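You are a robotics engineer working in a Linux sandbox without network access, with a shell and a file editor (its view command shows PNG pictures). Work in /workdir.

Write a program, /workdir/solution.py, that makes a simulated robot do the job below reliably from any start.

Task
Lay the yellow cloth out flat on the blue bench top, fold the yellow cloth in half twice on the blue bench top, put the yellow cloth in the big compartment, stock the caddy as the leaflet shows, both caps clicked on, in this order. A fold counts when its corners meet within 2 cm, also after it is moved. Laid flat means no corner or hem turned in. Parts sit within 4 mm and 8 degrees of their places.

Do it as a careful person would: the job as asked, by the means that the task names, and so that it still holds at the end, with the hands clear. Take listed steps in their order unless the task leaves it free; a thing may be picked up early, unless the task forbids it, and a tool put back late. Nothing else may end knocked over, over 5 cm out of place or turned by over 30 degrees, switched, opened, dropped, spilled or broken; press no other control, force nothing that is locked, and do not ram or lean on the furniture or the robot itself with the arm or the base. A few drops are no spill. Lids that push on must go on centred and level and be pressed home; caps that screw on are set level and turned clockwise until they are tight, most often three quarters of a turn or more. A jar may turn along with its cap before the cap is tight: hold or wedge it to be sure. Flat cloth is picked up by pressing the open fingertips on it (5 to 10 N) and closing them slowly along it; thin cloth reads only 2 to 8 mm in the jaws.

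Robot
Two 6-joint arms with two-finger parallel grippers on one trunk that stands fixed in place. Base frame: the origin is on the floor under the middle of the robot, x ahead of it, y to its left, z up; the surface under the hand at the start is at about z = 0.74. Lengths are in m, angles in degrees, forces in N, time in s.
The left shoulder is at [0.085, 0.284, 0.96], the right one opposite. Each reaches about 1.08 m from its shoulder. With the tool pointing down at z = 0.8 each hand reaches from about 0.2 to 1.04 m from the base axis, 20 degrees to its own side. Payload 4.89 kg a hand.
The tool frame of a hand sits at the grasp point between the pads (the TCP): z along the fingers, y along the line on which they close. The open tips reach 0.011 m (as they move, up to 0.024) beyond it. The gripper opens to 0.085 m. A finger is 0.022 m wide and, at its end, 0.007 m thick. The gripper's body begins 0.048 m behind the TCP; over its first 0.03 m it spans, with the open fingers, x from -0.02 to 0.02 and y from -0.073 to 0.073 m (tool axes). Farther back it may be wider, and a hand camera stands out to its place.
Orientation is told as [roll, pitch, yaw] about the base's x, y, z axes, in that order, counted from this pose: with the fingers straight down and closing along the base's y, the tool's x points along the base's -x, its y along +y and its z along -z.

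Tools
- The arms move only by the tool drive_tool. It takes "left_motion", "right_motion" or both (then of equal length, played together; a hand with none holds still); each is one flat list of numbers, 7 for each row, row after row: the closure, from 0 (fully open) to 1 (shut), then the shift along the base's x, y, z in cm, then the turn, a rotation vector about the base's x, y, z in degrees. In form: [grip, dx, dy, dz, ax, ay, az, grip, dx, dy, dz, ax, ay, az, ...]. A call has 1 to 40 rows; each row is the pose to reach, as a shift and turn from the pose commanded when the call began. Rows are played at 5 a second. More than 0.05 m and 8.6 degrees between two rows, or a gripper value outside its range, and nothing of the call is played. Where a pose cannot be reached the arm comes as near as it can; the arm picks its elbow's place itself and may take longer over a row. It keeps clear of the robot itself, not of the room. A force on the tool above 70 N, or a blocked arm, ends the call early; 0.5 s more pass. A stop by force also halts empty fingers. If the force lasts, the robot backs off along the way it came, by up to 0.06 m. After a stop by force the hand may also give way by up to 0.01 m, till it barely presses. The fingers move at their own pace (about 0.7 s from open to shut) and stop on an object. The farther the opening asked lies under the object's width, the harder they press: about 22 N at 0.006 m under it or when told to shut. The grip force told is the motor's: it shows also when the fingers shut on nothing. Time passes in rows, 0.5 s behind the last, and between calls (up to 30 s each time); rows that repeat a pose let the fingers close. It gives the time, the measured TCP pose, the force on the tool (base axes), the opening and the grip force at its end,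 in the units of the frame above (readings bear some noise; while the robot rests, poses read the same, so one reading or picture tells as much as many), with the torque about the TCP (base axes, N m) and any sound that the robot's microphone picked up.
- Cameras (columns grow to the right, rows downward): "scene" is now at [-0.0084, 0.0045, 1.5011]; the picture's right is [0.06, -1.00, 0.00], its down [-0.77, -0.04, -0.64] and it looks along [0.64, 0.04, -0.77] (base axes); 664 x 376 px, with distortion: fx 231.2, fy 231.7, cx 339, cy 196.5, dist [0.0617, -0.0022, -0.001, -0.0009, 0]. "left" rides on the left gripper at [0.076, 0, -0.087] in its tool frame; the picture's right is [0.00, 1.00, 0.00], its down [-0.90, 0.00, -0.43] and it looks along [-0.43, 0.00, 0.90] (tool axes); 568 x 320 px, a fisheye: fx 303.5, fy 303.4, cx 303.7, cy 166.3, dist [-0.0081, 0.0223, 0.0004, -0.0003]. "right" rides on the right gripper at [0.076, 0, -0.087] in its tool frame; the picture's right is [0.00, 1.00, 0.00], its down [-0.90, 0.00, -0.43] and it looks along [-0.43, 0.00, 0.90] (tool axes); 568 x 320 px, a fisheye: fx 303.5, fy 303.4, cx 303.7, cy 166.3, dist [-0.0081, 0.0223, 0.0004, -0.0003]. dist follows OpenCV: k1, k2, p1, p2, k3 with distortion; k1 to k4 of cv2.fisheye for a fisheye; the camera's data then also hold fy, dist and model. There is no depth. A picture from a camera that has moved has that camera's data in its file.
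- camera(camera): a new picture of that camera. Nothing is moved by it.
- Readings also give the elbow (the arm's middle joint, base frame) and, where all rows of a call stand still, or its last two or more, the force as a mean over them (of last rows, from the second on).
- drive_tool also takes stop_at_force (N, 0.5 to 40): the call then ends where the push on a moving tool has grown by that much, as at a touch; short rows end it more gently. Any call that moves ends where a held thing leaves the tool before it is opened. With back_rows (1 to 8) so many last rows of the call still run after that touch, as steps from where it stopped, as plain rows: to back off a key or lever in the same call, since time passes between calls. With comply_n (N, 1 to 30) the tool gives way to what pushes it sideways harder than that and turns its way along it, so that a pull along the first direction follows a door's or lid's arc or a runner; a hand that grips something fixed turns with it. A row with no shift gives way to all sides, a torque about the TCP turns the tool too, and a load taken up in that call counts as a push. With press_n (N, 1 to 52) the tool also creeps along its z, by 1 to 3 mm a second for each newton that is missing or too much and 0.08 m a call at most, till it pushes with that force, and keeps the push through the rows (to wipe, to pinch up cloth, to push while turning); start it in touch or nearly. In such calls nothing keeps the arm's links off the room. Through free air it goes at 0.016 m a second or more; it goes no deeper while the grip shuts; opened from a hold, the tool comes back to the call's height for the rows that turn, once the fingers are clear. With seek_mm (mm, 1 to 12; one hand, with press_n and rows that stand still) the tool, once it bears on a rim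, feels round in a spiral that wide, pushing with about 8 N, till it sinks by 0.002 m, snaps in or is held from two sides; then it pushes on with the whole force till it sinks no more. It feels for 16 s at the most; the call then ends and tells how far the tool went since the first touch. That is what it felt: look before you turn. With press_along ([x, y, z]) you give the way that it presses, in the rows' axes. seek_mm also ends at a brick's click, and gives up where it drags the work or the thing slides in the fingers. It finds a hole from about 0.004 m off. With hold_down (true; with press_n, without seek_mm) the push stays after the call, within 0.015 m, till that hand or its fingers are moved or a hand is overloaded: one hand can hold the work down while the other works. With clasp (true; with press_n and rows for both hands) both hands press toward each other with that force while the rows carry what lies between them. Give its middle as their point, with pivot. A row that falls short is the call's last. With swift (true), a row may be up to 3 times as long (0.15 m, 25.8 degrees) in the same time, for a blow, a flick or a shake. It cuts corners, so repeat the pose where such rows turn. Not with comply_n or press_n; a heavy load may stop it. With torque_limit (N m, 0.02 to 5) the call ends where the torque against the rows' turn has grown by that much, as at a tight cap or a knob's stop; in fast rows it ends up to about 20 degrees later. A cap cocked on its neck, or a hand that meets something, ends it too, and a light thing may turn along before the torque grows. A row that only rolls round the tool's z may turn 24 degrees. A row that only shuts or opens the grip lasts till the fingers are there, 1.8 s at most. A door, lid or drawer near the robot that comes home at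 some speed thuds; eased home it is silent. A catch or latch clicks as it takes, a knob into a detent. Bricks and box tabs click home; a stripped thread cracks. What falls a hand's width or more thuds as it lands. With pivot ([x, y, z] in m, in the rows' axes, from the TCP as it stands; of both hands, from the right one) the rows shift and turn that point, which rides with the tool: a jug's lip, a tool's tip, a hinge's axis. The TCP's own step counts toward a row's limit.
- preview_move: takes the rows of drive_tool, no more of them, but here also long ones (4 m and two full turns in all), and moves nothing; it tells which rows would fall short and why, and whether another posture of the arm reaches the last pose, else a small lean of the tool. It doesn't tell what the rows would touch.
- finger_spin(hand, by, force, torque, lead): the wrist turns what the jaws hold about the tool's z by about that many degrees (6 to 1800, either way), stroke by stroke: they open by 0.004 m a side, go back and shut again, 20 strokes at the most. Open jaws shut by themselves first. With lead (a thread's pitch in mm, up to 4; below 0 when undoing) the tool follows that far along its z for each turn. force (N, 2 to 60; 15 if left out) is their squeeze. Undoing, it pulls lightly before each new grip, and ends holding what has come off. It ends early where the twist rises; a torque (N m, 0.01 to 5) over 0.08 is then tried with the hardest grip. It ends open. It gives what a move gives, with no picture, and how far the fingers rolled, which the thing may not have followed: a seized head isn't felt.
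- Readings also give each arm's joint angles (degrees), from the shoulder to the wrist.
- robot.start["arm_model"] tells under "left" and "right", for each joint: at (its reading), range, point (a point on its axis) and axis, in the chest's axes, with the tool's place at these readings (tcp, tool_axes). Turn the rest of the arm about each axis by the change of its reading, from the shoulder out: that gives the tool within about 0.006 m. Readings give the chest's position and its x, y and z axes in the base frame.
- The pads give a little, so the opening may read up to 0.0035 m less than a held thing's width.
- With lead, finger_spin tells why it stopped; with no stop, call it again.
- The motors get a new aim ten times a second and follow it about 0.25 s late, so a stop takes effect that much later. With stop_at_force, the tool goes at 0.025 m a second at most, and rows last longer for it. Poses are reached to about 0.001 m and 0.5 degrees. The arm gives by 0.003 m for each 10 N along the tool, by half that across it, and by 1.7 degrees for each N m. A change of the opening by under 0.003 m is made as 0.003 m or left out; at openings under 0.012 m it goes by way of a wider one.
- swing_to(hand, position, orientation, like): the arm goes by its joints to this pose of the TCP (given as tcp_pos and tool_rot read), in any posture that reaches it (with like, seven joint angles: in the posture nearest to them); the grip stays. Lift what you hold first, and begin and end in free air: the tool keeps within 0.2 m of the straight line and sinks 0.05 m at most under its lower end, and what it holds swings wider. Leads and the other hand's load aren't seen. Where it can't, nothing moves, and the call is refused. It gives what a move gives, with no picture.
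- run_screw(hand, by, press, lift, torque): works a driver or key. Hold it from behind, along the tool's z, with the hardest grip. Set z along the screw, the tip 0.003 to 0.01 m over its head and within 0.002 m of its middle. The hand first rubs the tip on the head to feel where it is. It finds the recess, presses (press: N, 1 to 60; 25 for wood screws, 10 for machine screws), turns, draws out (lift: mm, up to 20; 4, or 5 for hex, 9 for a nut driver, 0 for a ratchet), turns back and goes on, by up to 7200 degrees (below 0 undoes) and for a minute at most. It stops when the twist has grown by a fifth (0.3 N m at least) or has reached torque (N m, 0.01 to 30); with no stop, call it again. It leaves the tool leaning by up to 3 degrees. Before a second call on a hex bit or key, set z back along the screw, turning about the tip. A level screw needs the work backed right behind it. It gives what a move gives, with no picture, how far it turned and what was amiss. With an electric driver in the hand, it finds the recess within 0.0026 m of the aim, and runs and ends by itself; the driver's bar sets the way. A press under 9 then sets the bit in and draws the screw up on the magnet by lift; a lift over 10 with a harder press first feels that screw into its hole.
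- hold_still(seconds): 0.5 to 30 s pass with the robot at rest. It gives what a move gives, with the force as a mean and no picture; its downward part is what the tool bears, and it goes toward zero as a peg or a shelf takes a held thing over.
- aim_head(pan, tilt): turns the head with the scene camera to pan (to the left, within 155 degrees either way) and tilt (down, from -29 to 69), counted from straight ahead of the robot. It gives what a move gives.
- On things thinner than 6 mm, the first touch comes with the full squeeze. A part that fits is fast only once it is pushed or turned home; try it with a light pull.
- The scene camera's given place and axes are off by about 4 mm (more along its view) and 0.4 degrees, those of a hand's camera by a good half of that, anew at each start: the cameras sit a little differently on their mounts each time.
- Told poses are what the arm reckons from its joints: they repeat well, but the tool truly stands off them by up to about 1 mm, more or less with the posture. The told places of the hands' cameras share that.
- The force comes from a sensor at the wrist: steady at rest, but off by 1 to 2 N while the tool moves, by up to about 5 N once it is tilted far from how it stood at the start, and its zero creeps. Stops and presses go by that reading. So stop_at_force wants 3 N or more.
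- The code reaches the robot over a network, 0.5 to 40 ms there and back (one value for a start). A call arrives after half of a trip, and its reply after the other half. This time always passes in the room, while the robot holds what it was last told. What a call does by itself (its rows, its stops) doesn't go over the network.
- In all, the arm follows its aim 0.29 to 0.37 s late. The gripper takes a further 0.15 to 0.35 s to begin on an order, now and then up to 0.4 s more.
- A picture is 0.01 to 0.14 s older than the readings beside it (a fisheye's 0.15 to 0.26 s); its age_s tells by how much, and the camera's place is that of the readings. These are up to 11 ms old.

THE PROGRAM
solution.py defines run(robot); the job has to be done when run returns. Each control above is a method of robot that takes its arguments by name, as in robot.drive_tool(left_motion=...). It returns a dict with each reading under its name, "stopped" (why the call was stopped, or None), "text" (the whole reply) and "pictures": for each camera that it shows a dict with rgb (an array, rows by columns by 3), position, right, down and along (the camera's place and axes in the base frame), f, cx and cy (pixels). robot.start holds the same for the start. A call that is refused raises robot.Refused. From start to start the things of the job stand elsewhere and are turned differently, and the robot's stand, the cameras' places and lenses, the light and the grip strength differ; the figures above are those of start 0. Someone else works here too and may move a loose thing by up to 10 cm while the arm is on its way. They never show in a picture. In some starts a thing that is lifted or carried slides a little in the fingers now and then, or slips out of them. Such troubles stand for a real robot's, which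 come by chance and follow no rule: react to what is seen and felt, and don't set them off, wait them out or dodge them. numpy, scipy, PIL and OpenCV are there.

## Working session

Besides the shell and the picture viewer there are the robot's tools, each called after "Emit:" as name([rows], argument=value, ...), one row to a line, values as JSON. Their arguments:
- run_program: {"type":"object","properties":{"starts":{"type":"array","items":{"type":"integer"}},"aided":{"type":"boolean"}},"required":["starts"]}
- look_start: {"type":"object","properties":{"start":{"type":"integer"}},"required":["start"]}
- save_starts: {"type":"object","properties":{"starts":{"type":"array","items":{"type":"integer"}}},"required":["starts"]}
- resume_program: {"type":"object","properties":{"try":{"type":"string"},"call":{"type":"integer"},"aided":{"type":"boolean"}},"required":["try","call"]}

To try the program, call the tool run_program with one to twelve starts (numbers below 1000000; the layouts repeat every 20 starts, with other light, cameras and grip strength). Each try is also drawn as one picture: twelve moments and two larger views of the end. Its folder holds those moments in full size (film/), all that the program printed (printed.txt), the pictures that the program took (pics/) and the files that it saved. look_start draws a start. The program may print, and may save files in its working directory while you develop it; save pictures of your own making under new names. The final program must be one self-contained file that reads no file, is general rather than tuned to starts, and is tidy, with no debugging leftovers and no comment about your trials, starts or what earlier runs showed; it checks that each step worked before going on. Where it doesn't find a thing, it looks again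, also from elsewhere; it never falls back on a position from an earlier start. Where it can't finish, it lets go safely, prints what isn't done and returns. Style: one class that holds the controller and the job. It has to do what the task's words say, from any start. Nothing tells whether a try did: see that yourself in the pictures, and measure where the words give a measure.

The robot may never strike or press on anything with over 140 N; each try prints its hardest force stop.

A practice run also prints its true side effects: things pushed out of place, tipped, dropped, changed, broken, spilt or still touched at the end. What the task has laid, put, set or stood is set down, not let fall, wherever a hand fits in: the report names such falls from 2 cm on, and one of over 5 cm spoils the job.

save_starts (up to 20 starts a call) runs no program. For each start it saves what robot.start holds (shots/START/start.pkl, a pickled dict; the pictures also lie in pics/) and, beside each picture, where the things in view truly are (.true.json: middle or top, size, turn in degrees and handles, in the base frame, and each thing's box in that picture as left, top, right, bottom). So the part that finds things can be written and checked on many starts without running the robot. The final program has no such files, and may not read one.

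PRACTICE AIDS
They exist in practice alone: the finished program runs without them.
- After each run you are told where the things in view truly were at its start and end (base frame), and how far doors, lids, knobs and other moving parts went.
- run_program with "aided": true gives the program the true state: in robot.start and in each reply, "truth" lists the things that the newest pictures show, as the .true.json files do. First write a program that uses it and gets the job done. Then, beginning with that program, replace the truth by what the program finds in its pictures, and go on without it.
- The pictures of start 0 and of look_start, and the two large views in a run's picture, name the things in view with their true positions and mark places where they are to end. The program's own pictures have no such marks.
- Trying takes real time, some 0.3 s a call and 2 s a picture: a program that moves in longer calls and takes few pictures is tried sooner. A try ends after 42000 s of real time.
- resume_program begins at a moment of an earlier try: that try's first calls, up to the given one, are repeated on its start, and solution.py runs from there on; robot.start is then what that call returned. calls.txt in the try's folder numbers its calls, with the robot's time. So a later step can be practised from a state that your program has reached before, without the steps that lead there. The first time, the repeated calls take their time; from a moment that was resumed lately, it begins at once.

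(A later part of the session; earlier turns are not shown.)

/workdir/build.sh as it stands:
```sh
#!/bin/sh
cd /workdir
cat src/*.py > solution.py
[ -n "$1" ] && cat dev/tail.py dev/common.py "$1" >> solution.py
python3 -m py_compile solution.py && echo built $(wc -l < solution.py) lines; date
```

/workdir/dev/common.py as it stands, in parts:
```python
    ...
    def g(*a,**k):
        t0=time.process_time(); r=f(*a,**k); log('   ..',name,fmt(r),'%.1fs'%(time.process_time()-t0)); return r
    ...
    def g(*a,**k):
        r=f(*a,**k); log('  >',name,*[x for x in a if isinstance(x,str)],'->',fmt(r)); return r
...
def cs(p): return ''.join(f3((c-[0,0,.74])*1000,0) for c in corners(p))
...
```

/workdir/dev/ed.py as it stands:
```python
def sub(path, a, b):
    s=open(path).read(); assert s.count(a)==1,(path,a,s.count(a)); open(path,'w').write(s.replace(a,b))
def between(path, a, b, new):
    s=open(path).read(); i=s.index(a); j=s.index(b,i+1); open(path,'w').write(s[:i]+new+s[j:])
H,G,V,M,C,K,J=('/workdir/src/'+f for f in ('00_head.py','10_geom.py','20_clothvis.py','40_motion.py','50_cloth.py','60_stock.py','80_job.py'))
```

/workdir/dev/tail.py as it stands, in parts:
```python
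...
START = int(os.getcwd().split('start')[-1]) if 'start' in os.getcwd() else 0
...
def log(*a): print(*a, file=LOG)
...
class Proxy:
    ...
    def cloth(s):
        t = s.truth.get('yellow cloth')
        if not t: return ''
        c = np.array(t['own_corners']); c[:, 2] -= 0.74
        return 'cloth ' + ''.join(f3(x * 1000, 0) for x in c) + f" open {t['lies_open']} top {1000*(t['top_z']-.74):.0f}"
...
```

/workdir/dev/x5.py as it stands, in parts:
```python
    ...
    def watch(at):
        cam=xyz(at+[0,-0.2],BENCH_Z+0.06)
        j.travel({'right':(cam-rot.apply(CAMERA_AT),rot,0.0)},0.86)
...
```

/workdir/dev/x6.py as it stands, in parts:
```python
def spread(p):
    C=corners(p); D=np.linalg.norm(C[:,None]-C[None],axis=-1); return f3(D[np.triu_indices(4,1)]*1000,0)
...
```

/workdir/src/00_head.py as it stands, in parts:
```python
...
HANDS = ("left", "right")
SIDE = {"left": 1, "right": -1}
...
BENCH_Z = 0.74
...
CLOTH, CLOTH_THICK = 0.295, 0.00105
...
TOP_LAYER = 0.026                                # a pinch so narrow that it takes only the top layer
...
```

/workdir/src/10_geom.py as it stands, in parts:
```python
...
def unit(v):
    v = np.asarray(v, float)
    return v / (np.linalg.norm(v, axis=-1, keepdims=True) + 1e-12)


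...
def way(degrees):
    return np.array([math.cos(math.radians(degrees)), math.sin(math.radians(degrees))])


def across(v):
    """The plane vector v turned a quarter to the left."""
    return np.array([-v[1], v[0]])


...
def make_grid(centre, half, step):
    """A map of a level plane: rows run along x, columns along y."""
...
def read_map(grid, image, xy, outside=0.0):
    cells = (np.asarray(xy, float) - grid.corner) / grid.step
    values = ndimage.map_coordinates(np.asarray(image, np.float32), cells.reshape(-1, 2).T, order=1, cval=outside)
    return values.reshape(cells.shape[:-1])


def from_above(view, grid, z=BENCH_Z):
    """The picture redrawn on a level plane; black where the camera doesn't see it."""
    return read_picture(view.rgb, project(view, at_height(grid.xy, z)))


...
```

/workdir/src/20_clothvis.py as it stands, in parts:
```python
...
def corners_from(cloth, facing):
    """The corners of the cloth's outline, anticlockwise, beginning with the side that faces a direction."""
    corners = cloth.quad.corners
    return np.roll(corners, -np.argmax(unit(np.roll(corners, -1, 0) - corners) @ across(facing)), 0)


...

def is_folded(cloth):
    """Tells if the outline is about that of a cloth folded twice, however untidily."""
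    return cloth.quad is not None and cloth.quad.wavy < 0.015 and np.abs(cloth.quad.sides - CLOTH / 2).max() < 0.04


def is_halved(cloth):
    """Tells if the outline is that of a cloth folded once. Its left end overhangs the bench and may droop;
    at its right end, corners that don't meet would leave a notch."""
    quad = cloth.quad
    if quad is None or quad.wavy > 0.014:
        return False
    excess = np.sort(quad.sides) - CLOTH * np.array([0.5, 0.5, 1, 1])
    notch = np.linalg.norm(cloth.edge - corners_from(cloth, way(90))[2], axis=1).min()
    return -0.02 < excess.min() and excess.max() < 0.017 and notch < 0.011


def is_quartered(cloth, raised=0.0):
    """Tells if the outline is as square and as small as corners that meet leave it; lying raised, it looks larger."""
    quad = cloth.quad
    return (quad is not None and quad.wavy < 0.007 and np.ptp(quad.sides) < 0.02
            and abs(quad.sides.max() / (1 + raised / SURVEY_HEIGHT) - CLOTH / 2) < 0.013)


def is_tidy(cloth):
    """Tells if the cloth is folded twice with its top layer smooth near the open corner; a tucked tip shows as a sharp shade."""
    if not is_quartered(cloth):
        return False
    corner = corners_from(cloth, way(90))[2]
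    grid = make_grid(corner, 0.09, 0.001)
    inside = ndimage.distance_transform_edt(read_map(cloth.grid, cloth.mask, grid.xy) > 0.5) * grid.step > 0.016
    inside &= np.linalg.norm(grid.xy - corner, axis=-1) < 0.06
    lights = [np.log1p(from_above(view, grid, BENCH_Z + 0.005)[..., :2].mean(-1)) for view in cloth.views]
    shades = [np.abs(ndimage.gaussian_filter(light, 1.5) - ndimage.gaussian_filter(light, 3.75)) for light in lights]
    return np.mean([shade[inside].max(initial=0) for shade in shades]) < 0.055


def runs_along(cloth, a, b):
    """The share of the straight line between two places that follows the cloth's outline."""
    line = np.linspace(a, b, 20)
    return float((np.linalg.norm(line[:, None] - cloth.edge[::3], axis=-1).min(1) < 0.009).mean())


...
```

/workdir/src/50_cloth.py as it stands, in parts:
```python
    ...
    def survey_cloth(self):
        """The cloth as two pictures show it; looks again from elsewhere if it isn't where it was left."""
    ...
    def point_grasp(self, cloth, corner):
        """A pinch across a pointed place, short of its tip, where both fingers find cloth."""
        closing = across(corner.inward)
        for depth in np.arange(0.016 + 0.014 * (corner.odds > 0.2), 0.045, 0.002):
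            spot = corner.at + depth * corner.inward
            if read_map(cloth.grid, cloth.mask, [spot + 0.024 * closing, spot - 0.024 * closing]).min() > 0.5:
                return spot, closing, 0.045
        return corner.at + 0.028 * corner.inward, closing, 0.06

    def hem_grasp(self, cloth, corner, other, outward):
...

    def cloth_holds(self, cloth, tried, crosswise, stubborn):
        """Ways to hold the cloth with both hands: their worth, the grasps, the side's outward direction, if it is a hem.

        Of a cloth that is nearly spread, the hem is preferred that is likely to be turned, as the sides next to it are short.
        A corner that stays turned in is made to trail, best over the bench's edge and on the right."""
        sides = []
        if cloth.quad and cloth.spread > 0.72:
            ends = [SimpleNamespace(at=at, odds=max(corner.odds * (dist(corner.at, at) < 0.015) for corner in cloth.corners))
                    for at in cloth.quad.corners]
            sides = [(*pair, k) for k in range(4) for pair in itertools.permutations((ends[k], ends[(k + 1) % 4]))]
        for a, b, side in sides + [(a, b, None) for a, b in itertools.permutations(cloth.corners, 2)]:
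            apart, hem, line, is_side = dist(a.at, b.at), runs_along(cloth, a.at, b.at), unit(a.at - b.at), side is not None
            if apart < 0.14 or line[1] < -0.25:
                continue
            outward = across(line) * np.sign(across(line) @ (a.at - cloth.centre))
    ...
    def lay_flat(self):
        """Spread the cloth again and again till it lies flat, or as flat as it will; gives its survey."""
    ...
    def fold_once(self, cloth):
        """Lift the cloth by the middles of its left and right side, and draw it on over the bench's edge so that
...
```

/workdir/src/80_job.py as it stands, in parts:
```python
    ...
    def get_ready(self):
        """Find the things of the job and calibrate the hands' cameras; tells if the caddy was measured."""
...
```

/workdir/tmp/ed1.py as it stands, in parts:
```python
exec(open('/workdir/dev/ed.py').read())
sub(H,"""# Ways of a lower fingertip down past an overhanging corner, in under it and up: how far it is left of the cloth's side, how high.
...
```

View /workdir/tmp/a.png

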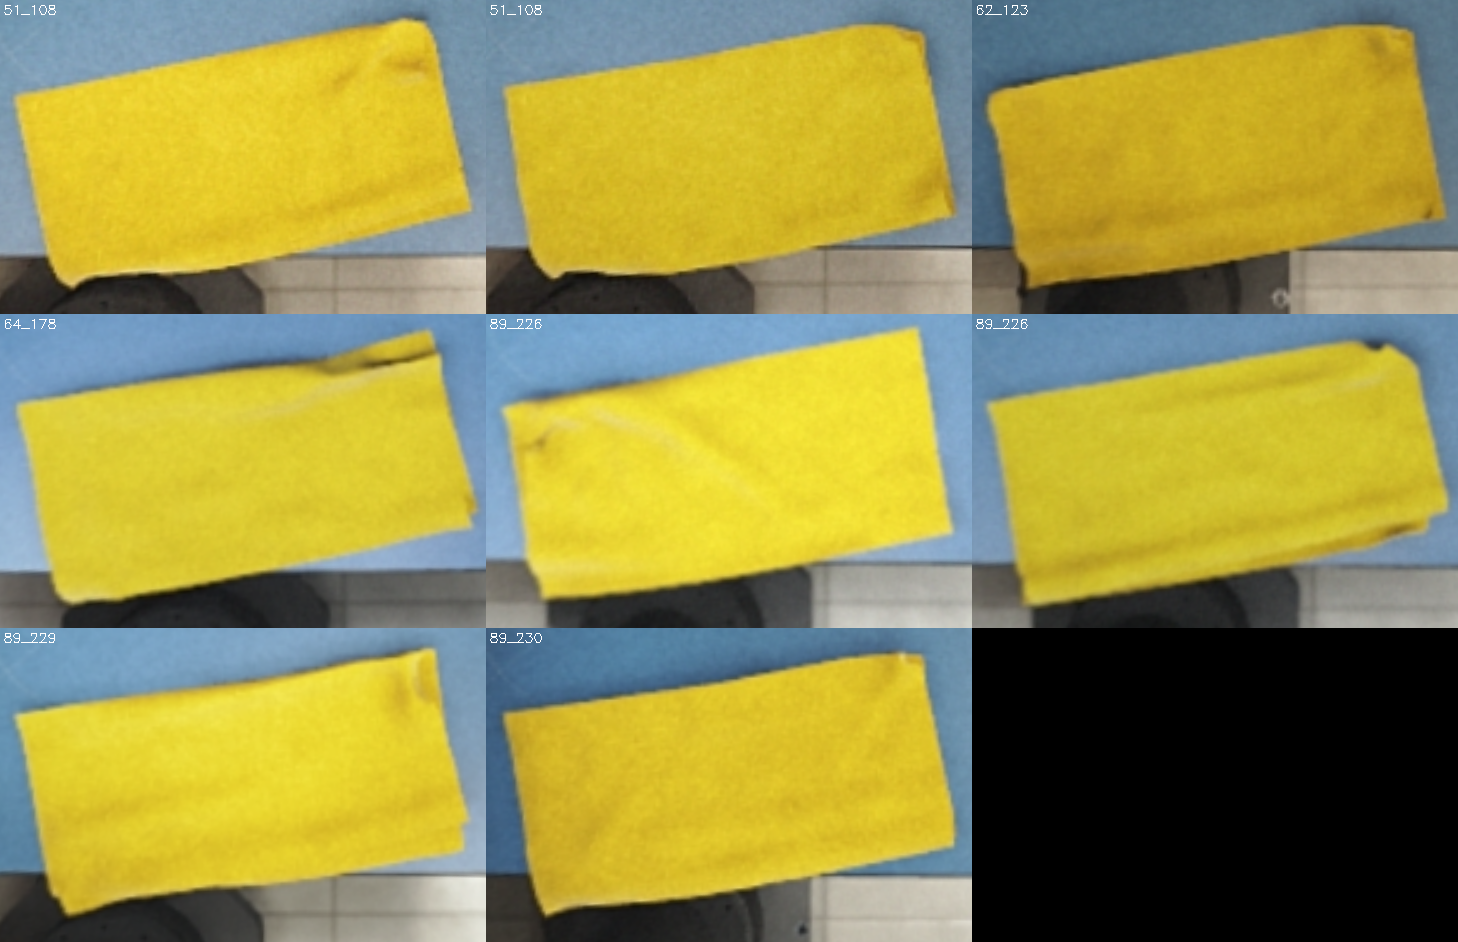

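```bash
cd /workdir/dev && cat > e66.py <<'EOF'
import glob,re,os,numpy as np
R=[]
for run in sorted(os.path.basename(d) for k in ('040','048','051','062','064','065') for d in glob.glob(f'/workdir/runs/{k}_*')):
    L=open(f'/workdir/runs/{run}/log.txt').read().split('\n'); sp=None; cur=None
    for i,l in enumerate(L):
        m=re.search(r'survey_cloth -> ([\d.]+).*\| \[([^\]]*)\] z\[([^\]]*)\]',l)
        if m:
            if cur and .3<sp<.6: R.append((('whole' in cur),sp,run[1:3]+' '+run[9:],D,cur,float(m[1])))
            sp=float(m[1]); cur=None; D=m[2]
        m=re.search(r'choose_hold -> (.*)',l)
        if m: cur=m[1]
        m=re.search(r'pinch -> (\w+) ([\d.]+) ([\d.]+)',l)
        if m and cur: cur+=f' {m[1]} {m[2]} {m[3]}'
for r in sorted(R): print(*r[1:])
EOF
python e66.py
```

```text
0.32 40 91 72 244 129 181 67 179 c0+29(-46) c2+30(32) far False 44.8 44.8 0.32
0.32 40 91 72 244 129 181 67 179 c0+30(-47) c2+30(32) far True 5.9 3.0 0.32
0.32 51 106 191 196 24 27 215 220 c1+104(-20) c3+31(2) near True 3.9 3.3 0.3
0.32 51 118 29 175 253 151 232 95 c1+2(-87) c3+22(10) near True 3.6 2.9 0.38
0.33 51 109 199 190 23 57 178 173 c3+33(-11) c2+84(-24) near True 4.8 4.4 0.25
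0.33 62 135 94 279 145 224 52 205 c3+65(0) c0+32(-57) far True 3.2 3.6 0.75
0.33 62 139 6 46 252 46 255 224 c2+98(-77) c3+30(-64) far True 2.7 2.7 0.57
0.33 64 165 181 383 157 209 55 256 c3+27(-108) c2+29(-36) near True 2.0 4.0 0.72
0.33 65 181 158 315 188 266 45 233 c2+26(-3) c3+18(-11) far True 2.8 2.0 0.52
0.34 40 81 164 326 255 264 104 207 c2+15(-87) c3+29(9) far True 3.5 3.2 0.65
0.34 51 106 203 400 241 199 49 177 c1+29(-56) c0+33(42) far True 3.6 2.7 0.69
0.34 51 121 28 251 274 251 272 29 c2+8(18) c0+37(44) far True 1.2 6.1 0.24
0.34 62 123 175 266 222 242 93 169 c2+40(-19) c1+29(6) far True 2.5 2.5 0.48
0.35 40 91 122 304 135 232 32 257 c3+12(-56) c0+34(56) far True 3.7 3.7 0.69
0.35 51 105 40 240 241 276 278 9 c0+18(-2) c3+31(66) far True 2.4 4.5 0.44
0.35 51 106 160 167 16 14 175 182 c1+20(-75) c3+105(-70) far True 3.9 5.7 0.32
0.35 51 106 221 393 184 185 45 212 c1+47(-64) c0+32(13) near True 3.3 3.3 0.57
0.35 51 108 178 393 183 214 14 210 c1+40(-92) c2+36(-3) near True 2.9 3.6 0.3
0.35 51 118 126 316 116 193 14 201 c1+9(-85) c0+56(9) near True 2.2 4.3 0.6
0.36 51 121 272 28 25 283 289 16 c1+32(-91) c2+118(-37) far True 3.5 3.5 0.58
0.37 48 101 121 320 251 252 130 244 c2+27(-16) c3+28(-1) far True 4.0 2.3 0.82
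0.37 48 103 45 289 172 264 194 249 c2+37(-5) c1+31(-75) near True 3.1 3.6 0.51
0.37 48 95 60 290 166 262 107 273 c2+30(-32) c3+29(-29) far True 2.3 2.3 0.77
0.37 51 107 14 264 274 251 261 10 c2+22(7) c1+31(-70) near True 2.9 4.8 0.37
0.37 51 107 19 277 121 268 113 216 c2+30(-72) c1+19(67) near True 3.2 3.8 0.42
0.38 51 118 40 194 256 163 236 104 c1+12(-54) c2+73(-40) far True 3.6 2.9 0.28
0.38 62 123 262 239 22 25 258 235 c2+16(-46) c3+26(38) far True 2.5 2.9 0.46
0.38 64 160 155 311 194 277 42 267 c2+30(-56) c1+29(-11) far True 2.7 2.0 0.84
0.38 65 184 234 243 19 33 228 240 c3+27(-147) c2+41(43) near True 2.0 4.0 0.51
0.39 51 106 191 344 207 265 16 267 c2+28(-41) c1+23(-1) far True 2.7 3.3 0.43
0.39 51 118 168 295 185 252 21 266 c2+24(-23) c1+10(-7) far True 2.5 2.5 0.82
0.39 62 141 133 290 173 253 133 125 c0+27(-26) c2+22(-90) near True 3.6 10.4 0.42
0.39 64 161 164 295 205 231 108 123 c0+28(-127) c2+19(61) near True 3.6 2.6 0.41
0.4 40 85 227 405 206 180 40 211 c0+30(16) c1+76(108) near True 2.7 2.4 0.49
0.4 40 85 243 323 275 172 59 118 c1+39(-141) c2+58(72) far True 8.8 3.2 0.32
0.4 48 100 157 302 203 274 51 258 c2+27(-50) c1+30(-7) far True 2.8 1.6 0.85
0.4 51 107 235 367 194 279 58 248 c0+27(-23) c1+29(-44) near True 3.2 1.6 0.82
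0.4 51 108 163 312 78 259 181 253 c1+22(-36) c2+25(-76) near True 2.0 3.2 0.74
0.4 51 118 77 206 292 144 215 155 c0+30(-79) c2+49(32) far True 3.2 3.6 0.43
0.4 62 133 197 350 223 231 55 276 c0+33(-31) c3+25(-50) near True 5.2 8.8 0.58
0.4 65 187 133 349 219 277 86 253 c2+24(-75) c3+29(-12) far True 2.3 2.6 0.9
0.4 65 189 120 315 203 257 87 280 c3+30(-22) c0+62(15) far True 2.4 4.4 0.57
0.41 40 87 180 340 229 278 59 243 c3+32(-9) c0+30(-68) far True 2.5 3.6 0.66
0.41 48 98 180 327 216 266 55 221 c3+31(4) c0+31(-52) far True 3.2 3.2 0.58
0.41 51 106 241 389 266 249 38 273 c2+25(-26) c1+2(44) far True 4.8 3.6 0.36
0.41 51 110 183 346 212 286 29 292 c2+34(-63) c1+21(-7) far True 3.2 2.7 0.8
0.41 51 111 107 302 220 264 125 191 c0+32(-42) c3+29(-5) near True 4.1 2.4 0.55
0.41 62 122 187 253 220 155 132 34 c2+34(-157) c1+28(25) near True 4.3 2.3 0.72
0.41 64 161 278 271 206 224 133 108 c0+27(-54) c1+29(-15) far True 4.3 2.3 0.71
0.42 48 92 178 360 179 241 44 282 c2+34(-92) c3+16(-3) far True 3.2 2.4 0.78
0.42 48 92 219 364 205 248 40 287 c2+31(-83) c1+26(-23) far True 3.2 3.2 0.46
0.42 48 93 84 303 205 247 173 117 c1+32(-85) c2+29(-43) far True 3.5 2.9 0.83
0.42 51 105 281 238 246 267 273 9 c0+44(-48) c1+32(-6) far True 2.7 2.7 0.69
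0.42 51 107 148 323 212 274 67 252 c2+23(-15) c1+30(-11) far True 2.6 2.6 0.4
0.42 51 107 16 276 161 267 156 217 c2+33(-80) c3+32(-33) far True 3.8 2.9 0.78
0.42 51 109 94 302 182 266 89 273 c2+21(-75) c3+31(-24) far True 2.8 2.0 0.85
0.42 62 133 189 356 203 263 33 290 c1+5(-25) c0+29(76) far True 3.2 3.6 0.46
0.42 62 141 144 270 267 219 154 125 c0+25(-111) c3+27(-15) far True 3.2 2.8 0.3
0.42 64 167 189 336 241 274 56 258 c3+28(-9) c0+32(-90) far True 2.0 3.2 0.58
0.42 64 169 104 316 194 261 95 281 c3+29(-21) c0+41(59) far True 2.3 9.9 0.71
0.42 65 182 241 270 237 169 76 95 c2+18(-67) c1+28(5) near True 2.9 2.0 0.82
0.42 65 195 118 313 187 268 69 270 c2+57(-35) c0+28(-24) near True 3.1 8.8 0.43
0.43 51 106 257 396 270 257 17 265 c1+21(-46) c0+31(54) far True 3.6 3.6 0.41
0.43 51 121 200 343 232 287 232 118 c0+30(-61) c1+28(-11) near True 4.3 2.3 0.69
0.43 65 195 280 379 246 267 34 267 c3+22(8) c0+28(-74) far True 2.4 3.1 0.82
0.44 51 105 185 353 197 287 13 291 c2+37(-42) c1+24(-10) far True 10.8 2.7 0.43
0.44 51 105 259 269 273 260 264 5 c0+29(10) c2+23(-61) near True 2.7 4.5 0.42
0.44 51 110 272 249 214 275 264 37 c2+25(34) c1+31(4) near True 4.4 2.7 0.51
0.44 62 123 272 246 19 265 275 258 c2+46(-52) c1+21(8) far True 3.6 2.5 0.75
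0.45 40 85 255 319 277 175 63 114 c1+31(-137) c2+14(-19) far True 3.2 6.5 0.4
0.45 51 110 274 392 279 287 9 279 c2+36(-104) c0+33(-28) far True 3.2 3.6 0.43
0.45 51 110 286 387 287 284 6 278 c2+33(46) c3+28(9) near True 3.2 3.2 0.45
0.46 48 92 220 405 247 257 45 282 c2+33(59) c0+94(-33) near True 3.2 1.6 0.42
0.46 62 123 277 276 7 278 278 273 c2+32(4) c0+25(-92) near True 3.2 4.3 0.44
0.46 62 133 222 391 245 250 49 287 c1+17(-146) c2+28(-39) near True 3.2 2.7 0.4
0.46 64 163 179 345 234 286 129 157 c2+34(-107) c1+17(-26) far True 2.6 2.6 0.92
0.48 62 123 274 144 228 263 158 138 c0+31(14) c1+28(-59) near True 2.9 2.5 0.86
0.49 40 85 245 327 287 206 90 122 c1+27(-148) c2+28(-57) far True 2.4 4.1 0.45
0.49 51 109 267 268 18 13 276 277 c3+104(-125) c1+112(-47) far True 8.4 4.0 0.48
0.49 51 109 280 287 5 12 280 287 c3+25(-41) c1+7(46) near True 2.8 8.0 0.49
0.5 51 108 149 322 264 232 297 240 c0+28(-27) c3+22(40) far True 3.2 3.2 0.79
0.5 65 192 248 397 222 222 61 283 c3+28(-8) c0+32(-70) far True 1.9 8.1 0.72
0.51 48 103 114 337 261 275 148 289 c3+33(-7) c0+31(-82) far True 2.9 4.1 0.59
0.51 51 110 282 306 240 287 268 69 c2+33(-81) c0+30(7) far True 3.2 2.7 0.45
0.51 65 184 171 183 250 21 250 244 c3+30(-70) c0+16(10) far True 2.4 2.8 0.84
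0.52 40 83 204 292 252 197 308 199 c1+29(-60) c0+32(42) near True 2.7 2.7 0.92
0.52 62 134 144 193 165 173 262 172 c1+10(-57) c3+27(48) near True 2.0 3.6 0.57
0.52 65 181 126 306 241 276 310 229 c2+25(-107) c1+30(-38) near True 3.6 3.9 0.68
0.54 48 94 121 296 238 216 289 288 c2+31(-20) c1+31(53) near True 2.4 2.4 0.79
0.55 51 111 126 324 216 199 199 291 c2+30(-23) c3+36(37) far True 2.8 2.8 0.81
0.55 65 183 206 274 184 195 269 185 c1+31(-44) c0+30(50) near True 2.5 3.6 0.91
0.56 51 110 228 22 143 214 371 158 c0+90(-91) c3+27(14) far True 3.6 2.4 0.56
0.56 51 110 262 165 234 172 344 173 c3+27(-103) c0+47(32) far True 2.7 2.7 0.85
0.57 51 106 240 343 242 118 244 261 c3+31(-29) c0+38(-92) far True 2.4 8.7 0.8
0.57 62 134 265 122 126 264 322 248 c2+33(-161) c3+30(-65) far True 2.5 3.6 0.73
0.57 62 139 44 188 278 201 319 251 c2+33(23) c3+28(87) near True 2.3 2.7 0.71
0.57 65 189 104 256 248 165 273 289 c2+31(-13) c1+41(-98) near True 2.8 3.2 0.66
0.58 48 98 226 352 224 158 274 291 c2+30(-33) c1+35(59) near True 2.7 6.3 0.67
0.58 51 121 241 201 293 280 375 103 c0+27(-42) c3+32(-112) near True 2.9 2.3 0.93
0.58 62 133 162 340 238 178 209 284 c0+41(-103) c2+24(-28) far True 4.0 2.7 0.43
0.58 64 178 274 305 200 158 266 182 c1+30(-73) c0+112(-5) near True 2.9 2.3 0.64
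0.59 48 102 239 242 127 188 242 147 c1+17(-32) c0+31(70) near True 2.9 2.5 0.72
0.59 48 103 123 337 229 246 263 287 c3+34(-145) c2+27(-22) near True 2.4 2.9 0.79
0.41 51 109 196 204 54 37 159 175 c3+78(41) c2+83(41) whole far True 3.6 2.4 0.49
0.43 51 105 241 396 271 261 36 277 c1+7(6) c0+32(6) whole far True 2.4 2.4 0.97
0.43 62 133 202 323 230 281 28 280 c1+30(-42) c2+57(-42) whole near True 2.4 2.0 0.97
0.45 51 112 210 362 217 245 37 280 c2+43(-50) c1+5(-50) whole far True 2.9 2.5 0.96
0.47 62 132 180 334 189 240 49 287 c2+27(-52) c1+18(-52) whole far True 2.4 2.4 1.01
0.48 51 109 283 291 21 12 285 294 c3+111(-91) c1+113(-91) whole far True 2.4 3.2 0.51
0.58 64 167 170 350 247 234 297 286 c3+28(12) c2+30(12) whole near True 2.4 2.4 0.98
```

```bash
cd /workdir/dev && python cl.py 089_start226 082_start220
```

```text
226 #0 call 34 t 60 sp 0.212 
226 #1 call 62 t 134 sp 0.275 sides [ 58. 265. 111. 328.] blunt [17.5  0.7 16.1  7.3] wavy 24.3
226 #2 call 80 t 182 sp 0.437 
226 #3 call 100 t 222 sp 0.968 sides [292. 289. 284. 291.] blunt [0.3 6.2 0.7 3. ] wavy 3.3
226 #4 call 121 t 265 sp 0.981 sides [292. 293. 292. 287.] blunt [3.2 0.2 1.8 2.9] wavy 2.4
226 #5 call 138 t 300 sp 0.498 sides [295. 147. 293. 145.] blunt [8.7 3.4 1.9 0.1] wavy 2.5
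226 #6 call 149 t 341 sp 0.495 sides [294. 146. 292. 146.] blunt [12.   2.9  1.9  0.3] wavy 4.6
226 #7 call 160 t 381 sp 0.495 sides [293. 146. 292. 147.] blunt [12.   2.4  2.   0.8] wavy 4.4
226 #8 call 171 t 421 sp 0.494 sides [293. 146. 292. 147.] blunt [12.6  2.7  1.8  0.8] wavy 4.7
226 #9 call 182 t 462 sp 0.494 sides [293. 146. 291. 147.] blunt [12.8  2.8  1.8  1.2] wavy 4.6
226 #10 call 186 t 467 sp 0.494 sides [293. 146. 292. 147.] blunt [12.6  3.1  1.9  1.6] wavy 4.7
226 #11 call 207 t 510 sp 0.513 sides [156. 293. 145. 297.] blunt [ 5.5  4.4  3.4 12.3] wavy 5.6
226 #12 call 224 t 551 sp 0.456 sides [140. 293. 138. 275.] blunt [ 0.6  8.3 18.8  0.6] wavy 10.9
226 #13 call 242 t 593 sp 0.318 sides [296. 131. 262.  71.] blunt [18.3  3.1  5.5 25.3] wavy 22.3
226 #14 call 257 t 635 sp 0.295 
226 #15 call 275 t 677 sp 0.408 
226 #16 call 292 t 722 sp 0.693 
226 #17 call 313 t 768 sp 0.926 sides [280. 287. 273. 291.] blunt [4.1 7.4 2.4 3.4] wavy 4.4
226 #18 call 333 t 806 sp 0.981 sides [290. 291. 289. 296.] blunt [2.3 6.5 0.1 1.7] wavy 2.2
226 #19 call 350 t 842 sp 0.501 sides [307. 142. 293. 150.] blunt [ 4.7 14.8 13.6  0.7] wavy 6.3
226 #20 call 354 t 847 sp 0.502 sides [307. 142. 294. 150.] blunt [ 5.  15.  13.4  0.6] wavy 6.7
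226 #21 call 372 t 890 sp 0.445 sides [138. 272. 135. 298.] blunt [18.7  6.3  1.9  6.5] wavy 9.4
226 #22 call 389 t 935 sp 0.346 
226 #23 call 407 t 977 sp 0.335 
226 #24 call 422 t 1020 sp 0.358 
226 #25 call 439 t 1062 sp 0.394 sides [186. 188. 199. 219.] blunt [58.1 16.9 23.9 11.1] wavy 27.1
226 #26 call 457 t 1113 sp 0.657 
226 #27 call 474 t 1157 sp 0.813 
226 #28 call 493 t 1199 sp 0.669 sides [210. 290. 224. 245.] blunt [ 0.3  3.7 10.2  6.1] wavy 5.4
226 #29 call 511 t 1246 sp 0.732 sides [293. 249. 258. 214.] blunt [10.6 11.9  6.9  4.1] wavy 5.8
226 #30 call 532 t 1292 sp 0.866 sides [269. 283. 248. 298.] blunt [9.7 6.3 6.3 5.3] wavy 17.7
226 #31 call 550 t 1339 sp 0.854 sides [299. 287. 249. 258.] blunt [14.6 11.4  7.3  2.2] wavy 4.5
226 #32 call 571 t 1384 sp 0.959 sides [295. 292. 288. 285.] blunt [ 3.8 11.3  8.7 28.5] wavy 13.3
226 #33 call 591 t 1423 sp 0.935 sides [281. 290. 276. 294.] blunt [11.2  5.3 13.4  1.7] wavy 5.5
220 #0 call 34 t 57 sp 0.179 sides [102. 147.  88. 259.] blunt [25.2 19.3 10.   7. ] wavy 22.6
220 #1 call 58 t 118 sp 0.228 sides [262.  55. 218. 120.] blunt [ 6.6 21.1  7.3 25.4] wavy 19.5
220 #2 call 75 t 161 sp 0.234 
220 #3 call 95 t 200 sp 0.491 
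220 #4 call 113 t 246 sp 0.825 sides [296. 222. 289. 281.] blunt [ 6.6  1.  33.2 11.2] wavy 26.4
220 #5 call 133 t 293 sp 0.946 sides [285. 286. 276. 298.] blunt [ 3.3  0.8 17.1  1.3] wavy 6.7
220 #6 call 154 t 338 sp 1.003 sides [294. 292. 297. 294.] blunt [3.9 1.2 2.  4.7] wavy 2.1
220 #7 call 171 t 377 sp 0.502 sides [306. 151. 295. 142.] blunt [11.  11.8  6.2  1.7] wavy 7.7
220 #8 call 191 t 432 sp 0.262 sides [155. 148. 148. 151.] blunt [2.4 6.7 5.7 0.4] wavy 0.9
220 #9 call 211 t 500 sp 0.278 sides [164. 153. 156. 148.] blunt [2.1 6.8 5.5 1.7] wavy 1.9
```

View /workdir/tmp/cl.png

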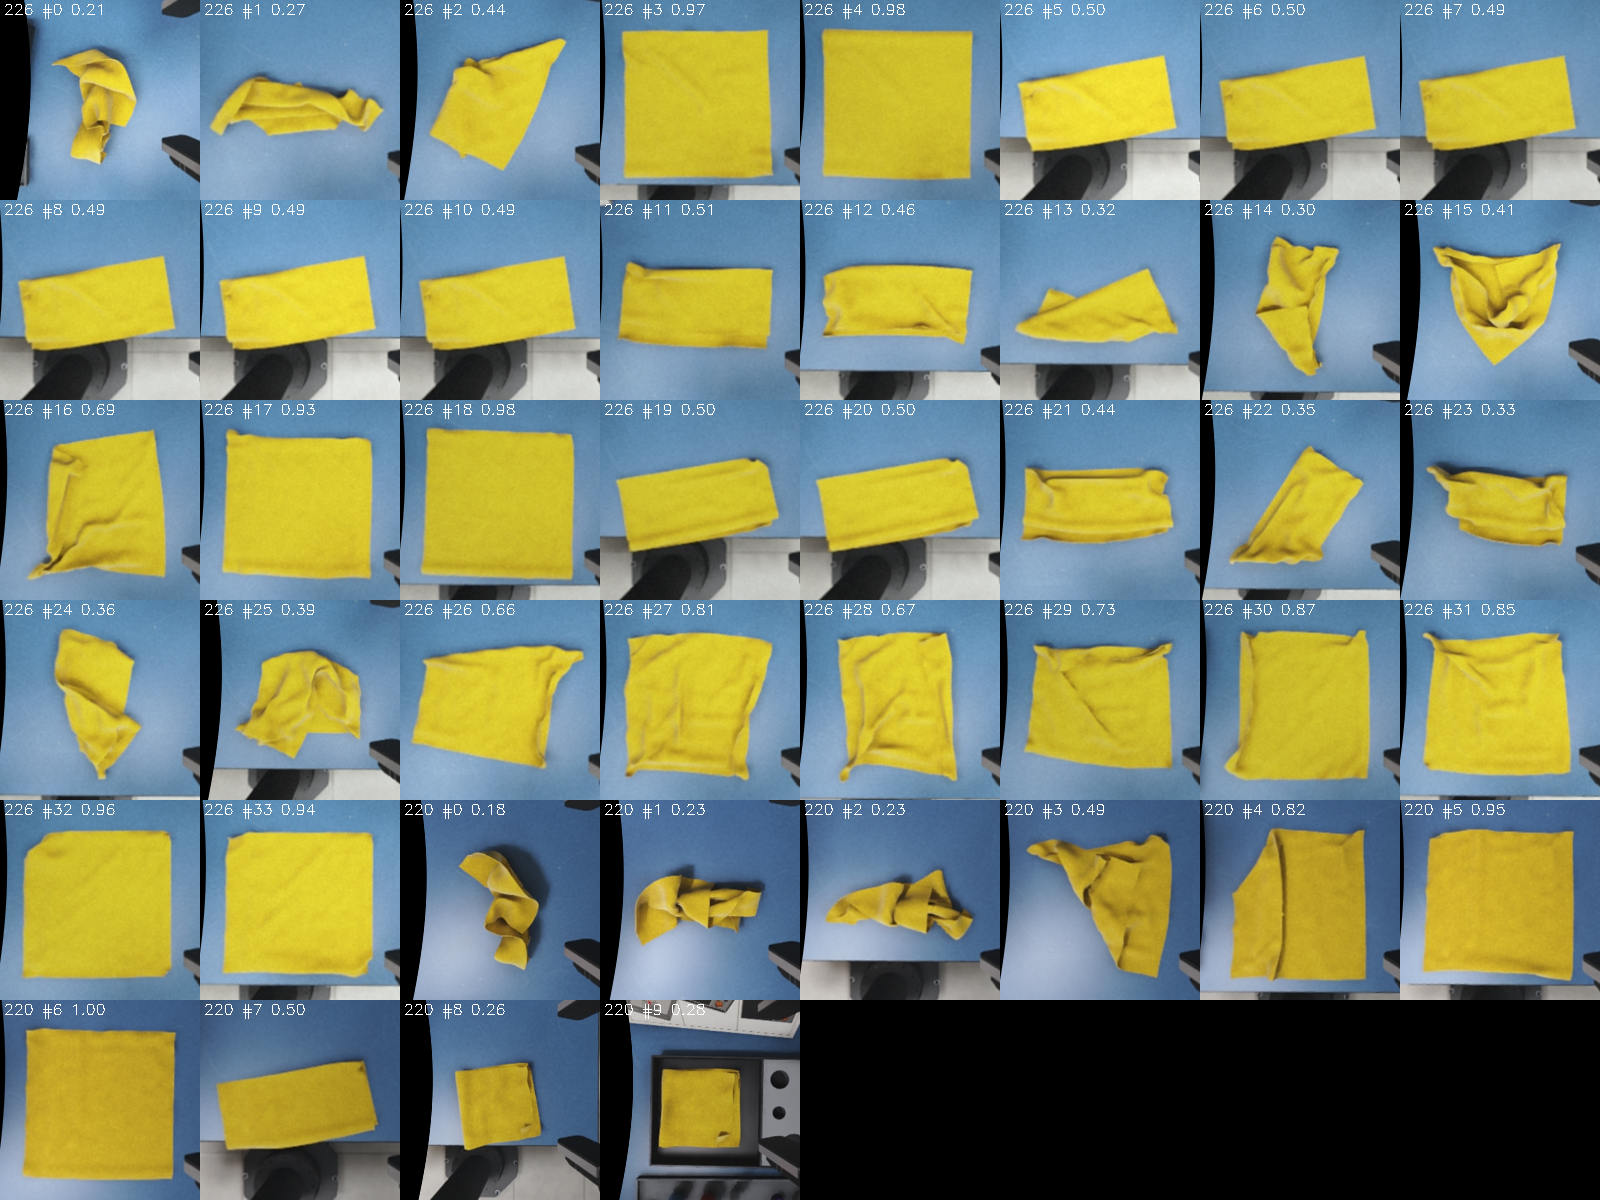

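```bash
cd /workdir && cat > tmp/edit1.py <<'EOF'
exec(open('/workdir/dev/ed.py').read())
between(V,'def is_folded(cloth):','def is_folded(cloth):' if False else 'def is_halved(cloth):','''def is_doubled(cloth):
    """Tells if the cloth covers about as much of the bench as it does in two layers."""
    return 0.3 < cloth.spread < 0.56


def is_folded(cloth):
    """Tells if the outline is about that of a cloth folded twice, however untidily."""
    return cloth.quad is not None and cloth.quad.wavy < 0.015 and np.abs(cloth.quad.sides - CLOTH / 2).max() < 0.04


def shade_near(cloth, corner):
    """How sharp the sharpest shade on the cloth is near a corner; wrinkles and tucked tips cast such shades."""
    grid = make_grid(corner, 0.09, 0.001)
    inside = ndimage.distance_transform_edt(read_map(cloth.grid, cloth.mask, grid.xy) > 0.5) * grid.step > 0.016
    inside &= np.linalg.norm(grid.xy - corner, axis=-1) < 0.06
    lights = [np.log1p(from_above(view, grid, BENCH_Z + 0.005)[..., :2].mean(-1)) for view in cloth.views]
    shades = [np.abs(ndimage.gaussian_filter(light, 1.5) - ndimage.gaussian_filter(light, 3.75)) for light in lights]
    return np.mean([shade[inside].max(initial=0) for shade in shades])


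''')
between(V,'def is_halved(cloth):','def is_quartered','''def is_halved(cloth):
    """Tells if the cloth is folded once. Its left end overhangs the bench and may droop; at its right end, corners
    that don't meet would leave a notch. A wrinkle at either end of the fold would leave the top layer short."""
    quad = cloth.quad
    if quad is None or quad.wavy > 0.014:
        return False
    far_left, _, near_right, far_right = corners_from(cloth, way(90))
    excess = np.sort(quad.sides) - CLOTH * np.array([0.5, 0.5, 1, 1])
    notch = np.linalg.norm(cloth.edge - near_right, axis=1).min()
    return (-0.02 < excess.min() and excess.max() < 0.017 and notch < 0.011
            and max(shade_near(cloth, far_left), shade_near(cloth, far_right)) < 0.032)


''')
between(V,'def is_tidy(cloth):','def runs_along','''def is_tidy(cloth):
    """Tells if the cloth is folded twice with no tip tucked in at its open corner."""
    return is_quartered(cloth) and shade_near(cloth, corners_from(cloth, way(90))[2]) < 0.055


''')
sub(C,'''        """A pinch across a pointed place, short of its tip, where both fingers find cloth."""
''','''        """A pinch across a pointed place, short of its tip, where both fingers find cloth.

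        At a broad corner of a doubled cloth it is narrow, so as to leave the lower layer out."""
''')
sub(C,'''.min() > 0.5:
                return spot, closing, 0.045
''','''.min() > 0.5:
                narrow = is_doubled(cloth) and depth < 0.034
                return (corner.at + 0.038 * corner.inward, closing, TOP_LAYER) if narrow else (spot, closing, 0.045)
''')
sub(C,'''    def cloth_holds(self, cloth, tried, crosswise, stubborn):
''','''    def unfolding_grasps(self, cloth):
        """Narrow pinches on the top layer of a cloth that lies halved at the bench's edge, and the way its open side faces."""
        corners = corners_from(cloth, way(90))[1:3]
        line = unit(corners[0] - corners[1])
        hems = [corner - SIDE[hand] * 0.035 * line for hand, corner in zip(HANDS, corners)]
        outward = across(line)
        return [(hem - max(0.04, self.bench_edge + 0.028 - hem[0]) * outward, outward, TOP_LAYER) for hem in hems], outward

    def cloth_holds(self, cloth, tried, crosswise, stubborn):
''')
sub(C,'''        sides = []
        if cloth.quad and cloth.spread > 0.72:''','''        if cloth.quad and is_doubled(cloth) and cloth.edge[:, 0].min() < self.bench_edge and not tried:
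            yield math.inf, *self.unfolding_grasps(cloth), True
        sides = []
        if cloth.quad and cloth.spread > 0.72:''')
EOF
python tmp/edit1.py && grep -n "def across" -A4 src/10_geom.py && cd dev && python e64.py | awk '$3==0'
```

```text
26:def across(v):
27-    """The plane vector v turned a quarter to the left."""
28-    return np.array([-v[1], v[0]])
29-
30-
48_101 halved 0 R [6. 6.] L [1. 5.] [14.3 14.5  6.9  6.9] w [92. 89.]
64_178 halved 0 R [11. -5.] L [-3. -2.] [14.3 14.3  1.4  1.4] w [133. 150.]
48_92 halved 0 R [31. 10.] L [-0.  9.] [14.2 14.2 17.3 19.3] w [76. 73.]
65_189 halved 0 R [-15.  13.] L [ 5. 13.] [12.4 12.8  2.1  2.1] w [145. 152.]
51_121 halved 0 R [-18.   6.] L [10.  6.] [7.9 7.9 1.1 1.2] w [145. 144.]
51_108 halved 0 R [-12.  -1.] L [ 8. -3.] [5.6 5.6 1.4 1.5] w [149. 141.]
62_123 halved 0 R [ -4. -11.] L [ 2. -1.] [5.  5.  1.7 1.8] w [148. 150.]
89_229 halved 0 R None L None [3.6 3.6 1.  1.4] w [146. 143.]
89_226 halved 0 R None L None [2.2 3.2 1.2 1.2] w [142. 150.]
82_220 halved 0 R None L None [2.1 2.1 1.2 1.6] w [151. 142.]
48_100 halved 0 R [ 0. 13.] L [ 8. 11.] [1.5 1.5 1.6 1.7] w [152. 145.]
89_226 halved 0 R None L None [1.2 1.2 8.  8. ] w [147. 145.]
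```

```bash
cd /workdir && cat > dev/x49.py <<'EOF'
def exp(j, p):
    global length_spanned
    p.show=False; watch(j,p)
    if START<1020: length_spanned=lambda *a: 0.0
    sv=j.survey_cloth
    def survey():
        if time.time()-p.t0>2900: raise SystemError('too long')
        return sv()
    j.survey_cloth=survey
    pi=j.pinch
    def pinch(g,*a,**k):
        log('RES open',[round(1e3*x[2]) for x in g.values()]); return pi(g,*a,**k)
    j.pinch=pinch
    j.get_ready()
    for k in range(2):
        c=j.lay_flat(); log('RES flat' if c else 'RES notflat',spread(p))
        if not c: return
        j.fold_once(c); c=j.survey_cloth()
        K=corners_from(c,way(90)) if c.quad else None
        log('RES halved',is_halved(c),cs(p),'' if K is None else 'shade %.1f %.1f'%(100*shade_near(c,K[0]),100*shade_near(c,K[3])))
EOF
./build.sh dev/x49.py
```

```text
built 2085 lines
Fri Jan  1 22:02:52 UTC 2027
```

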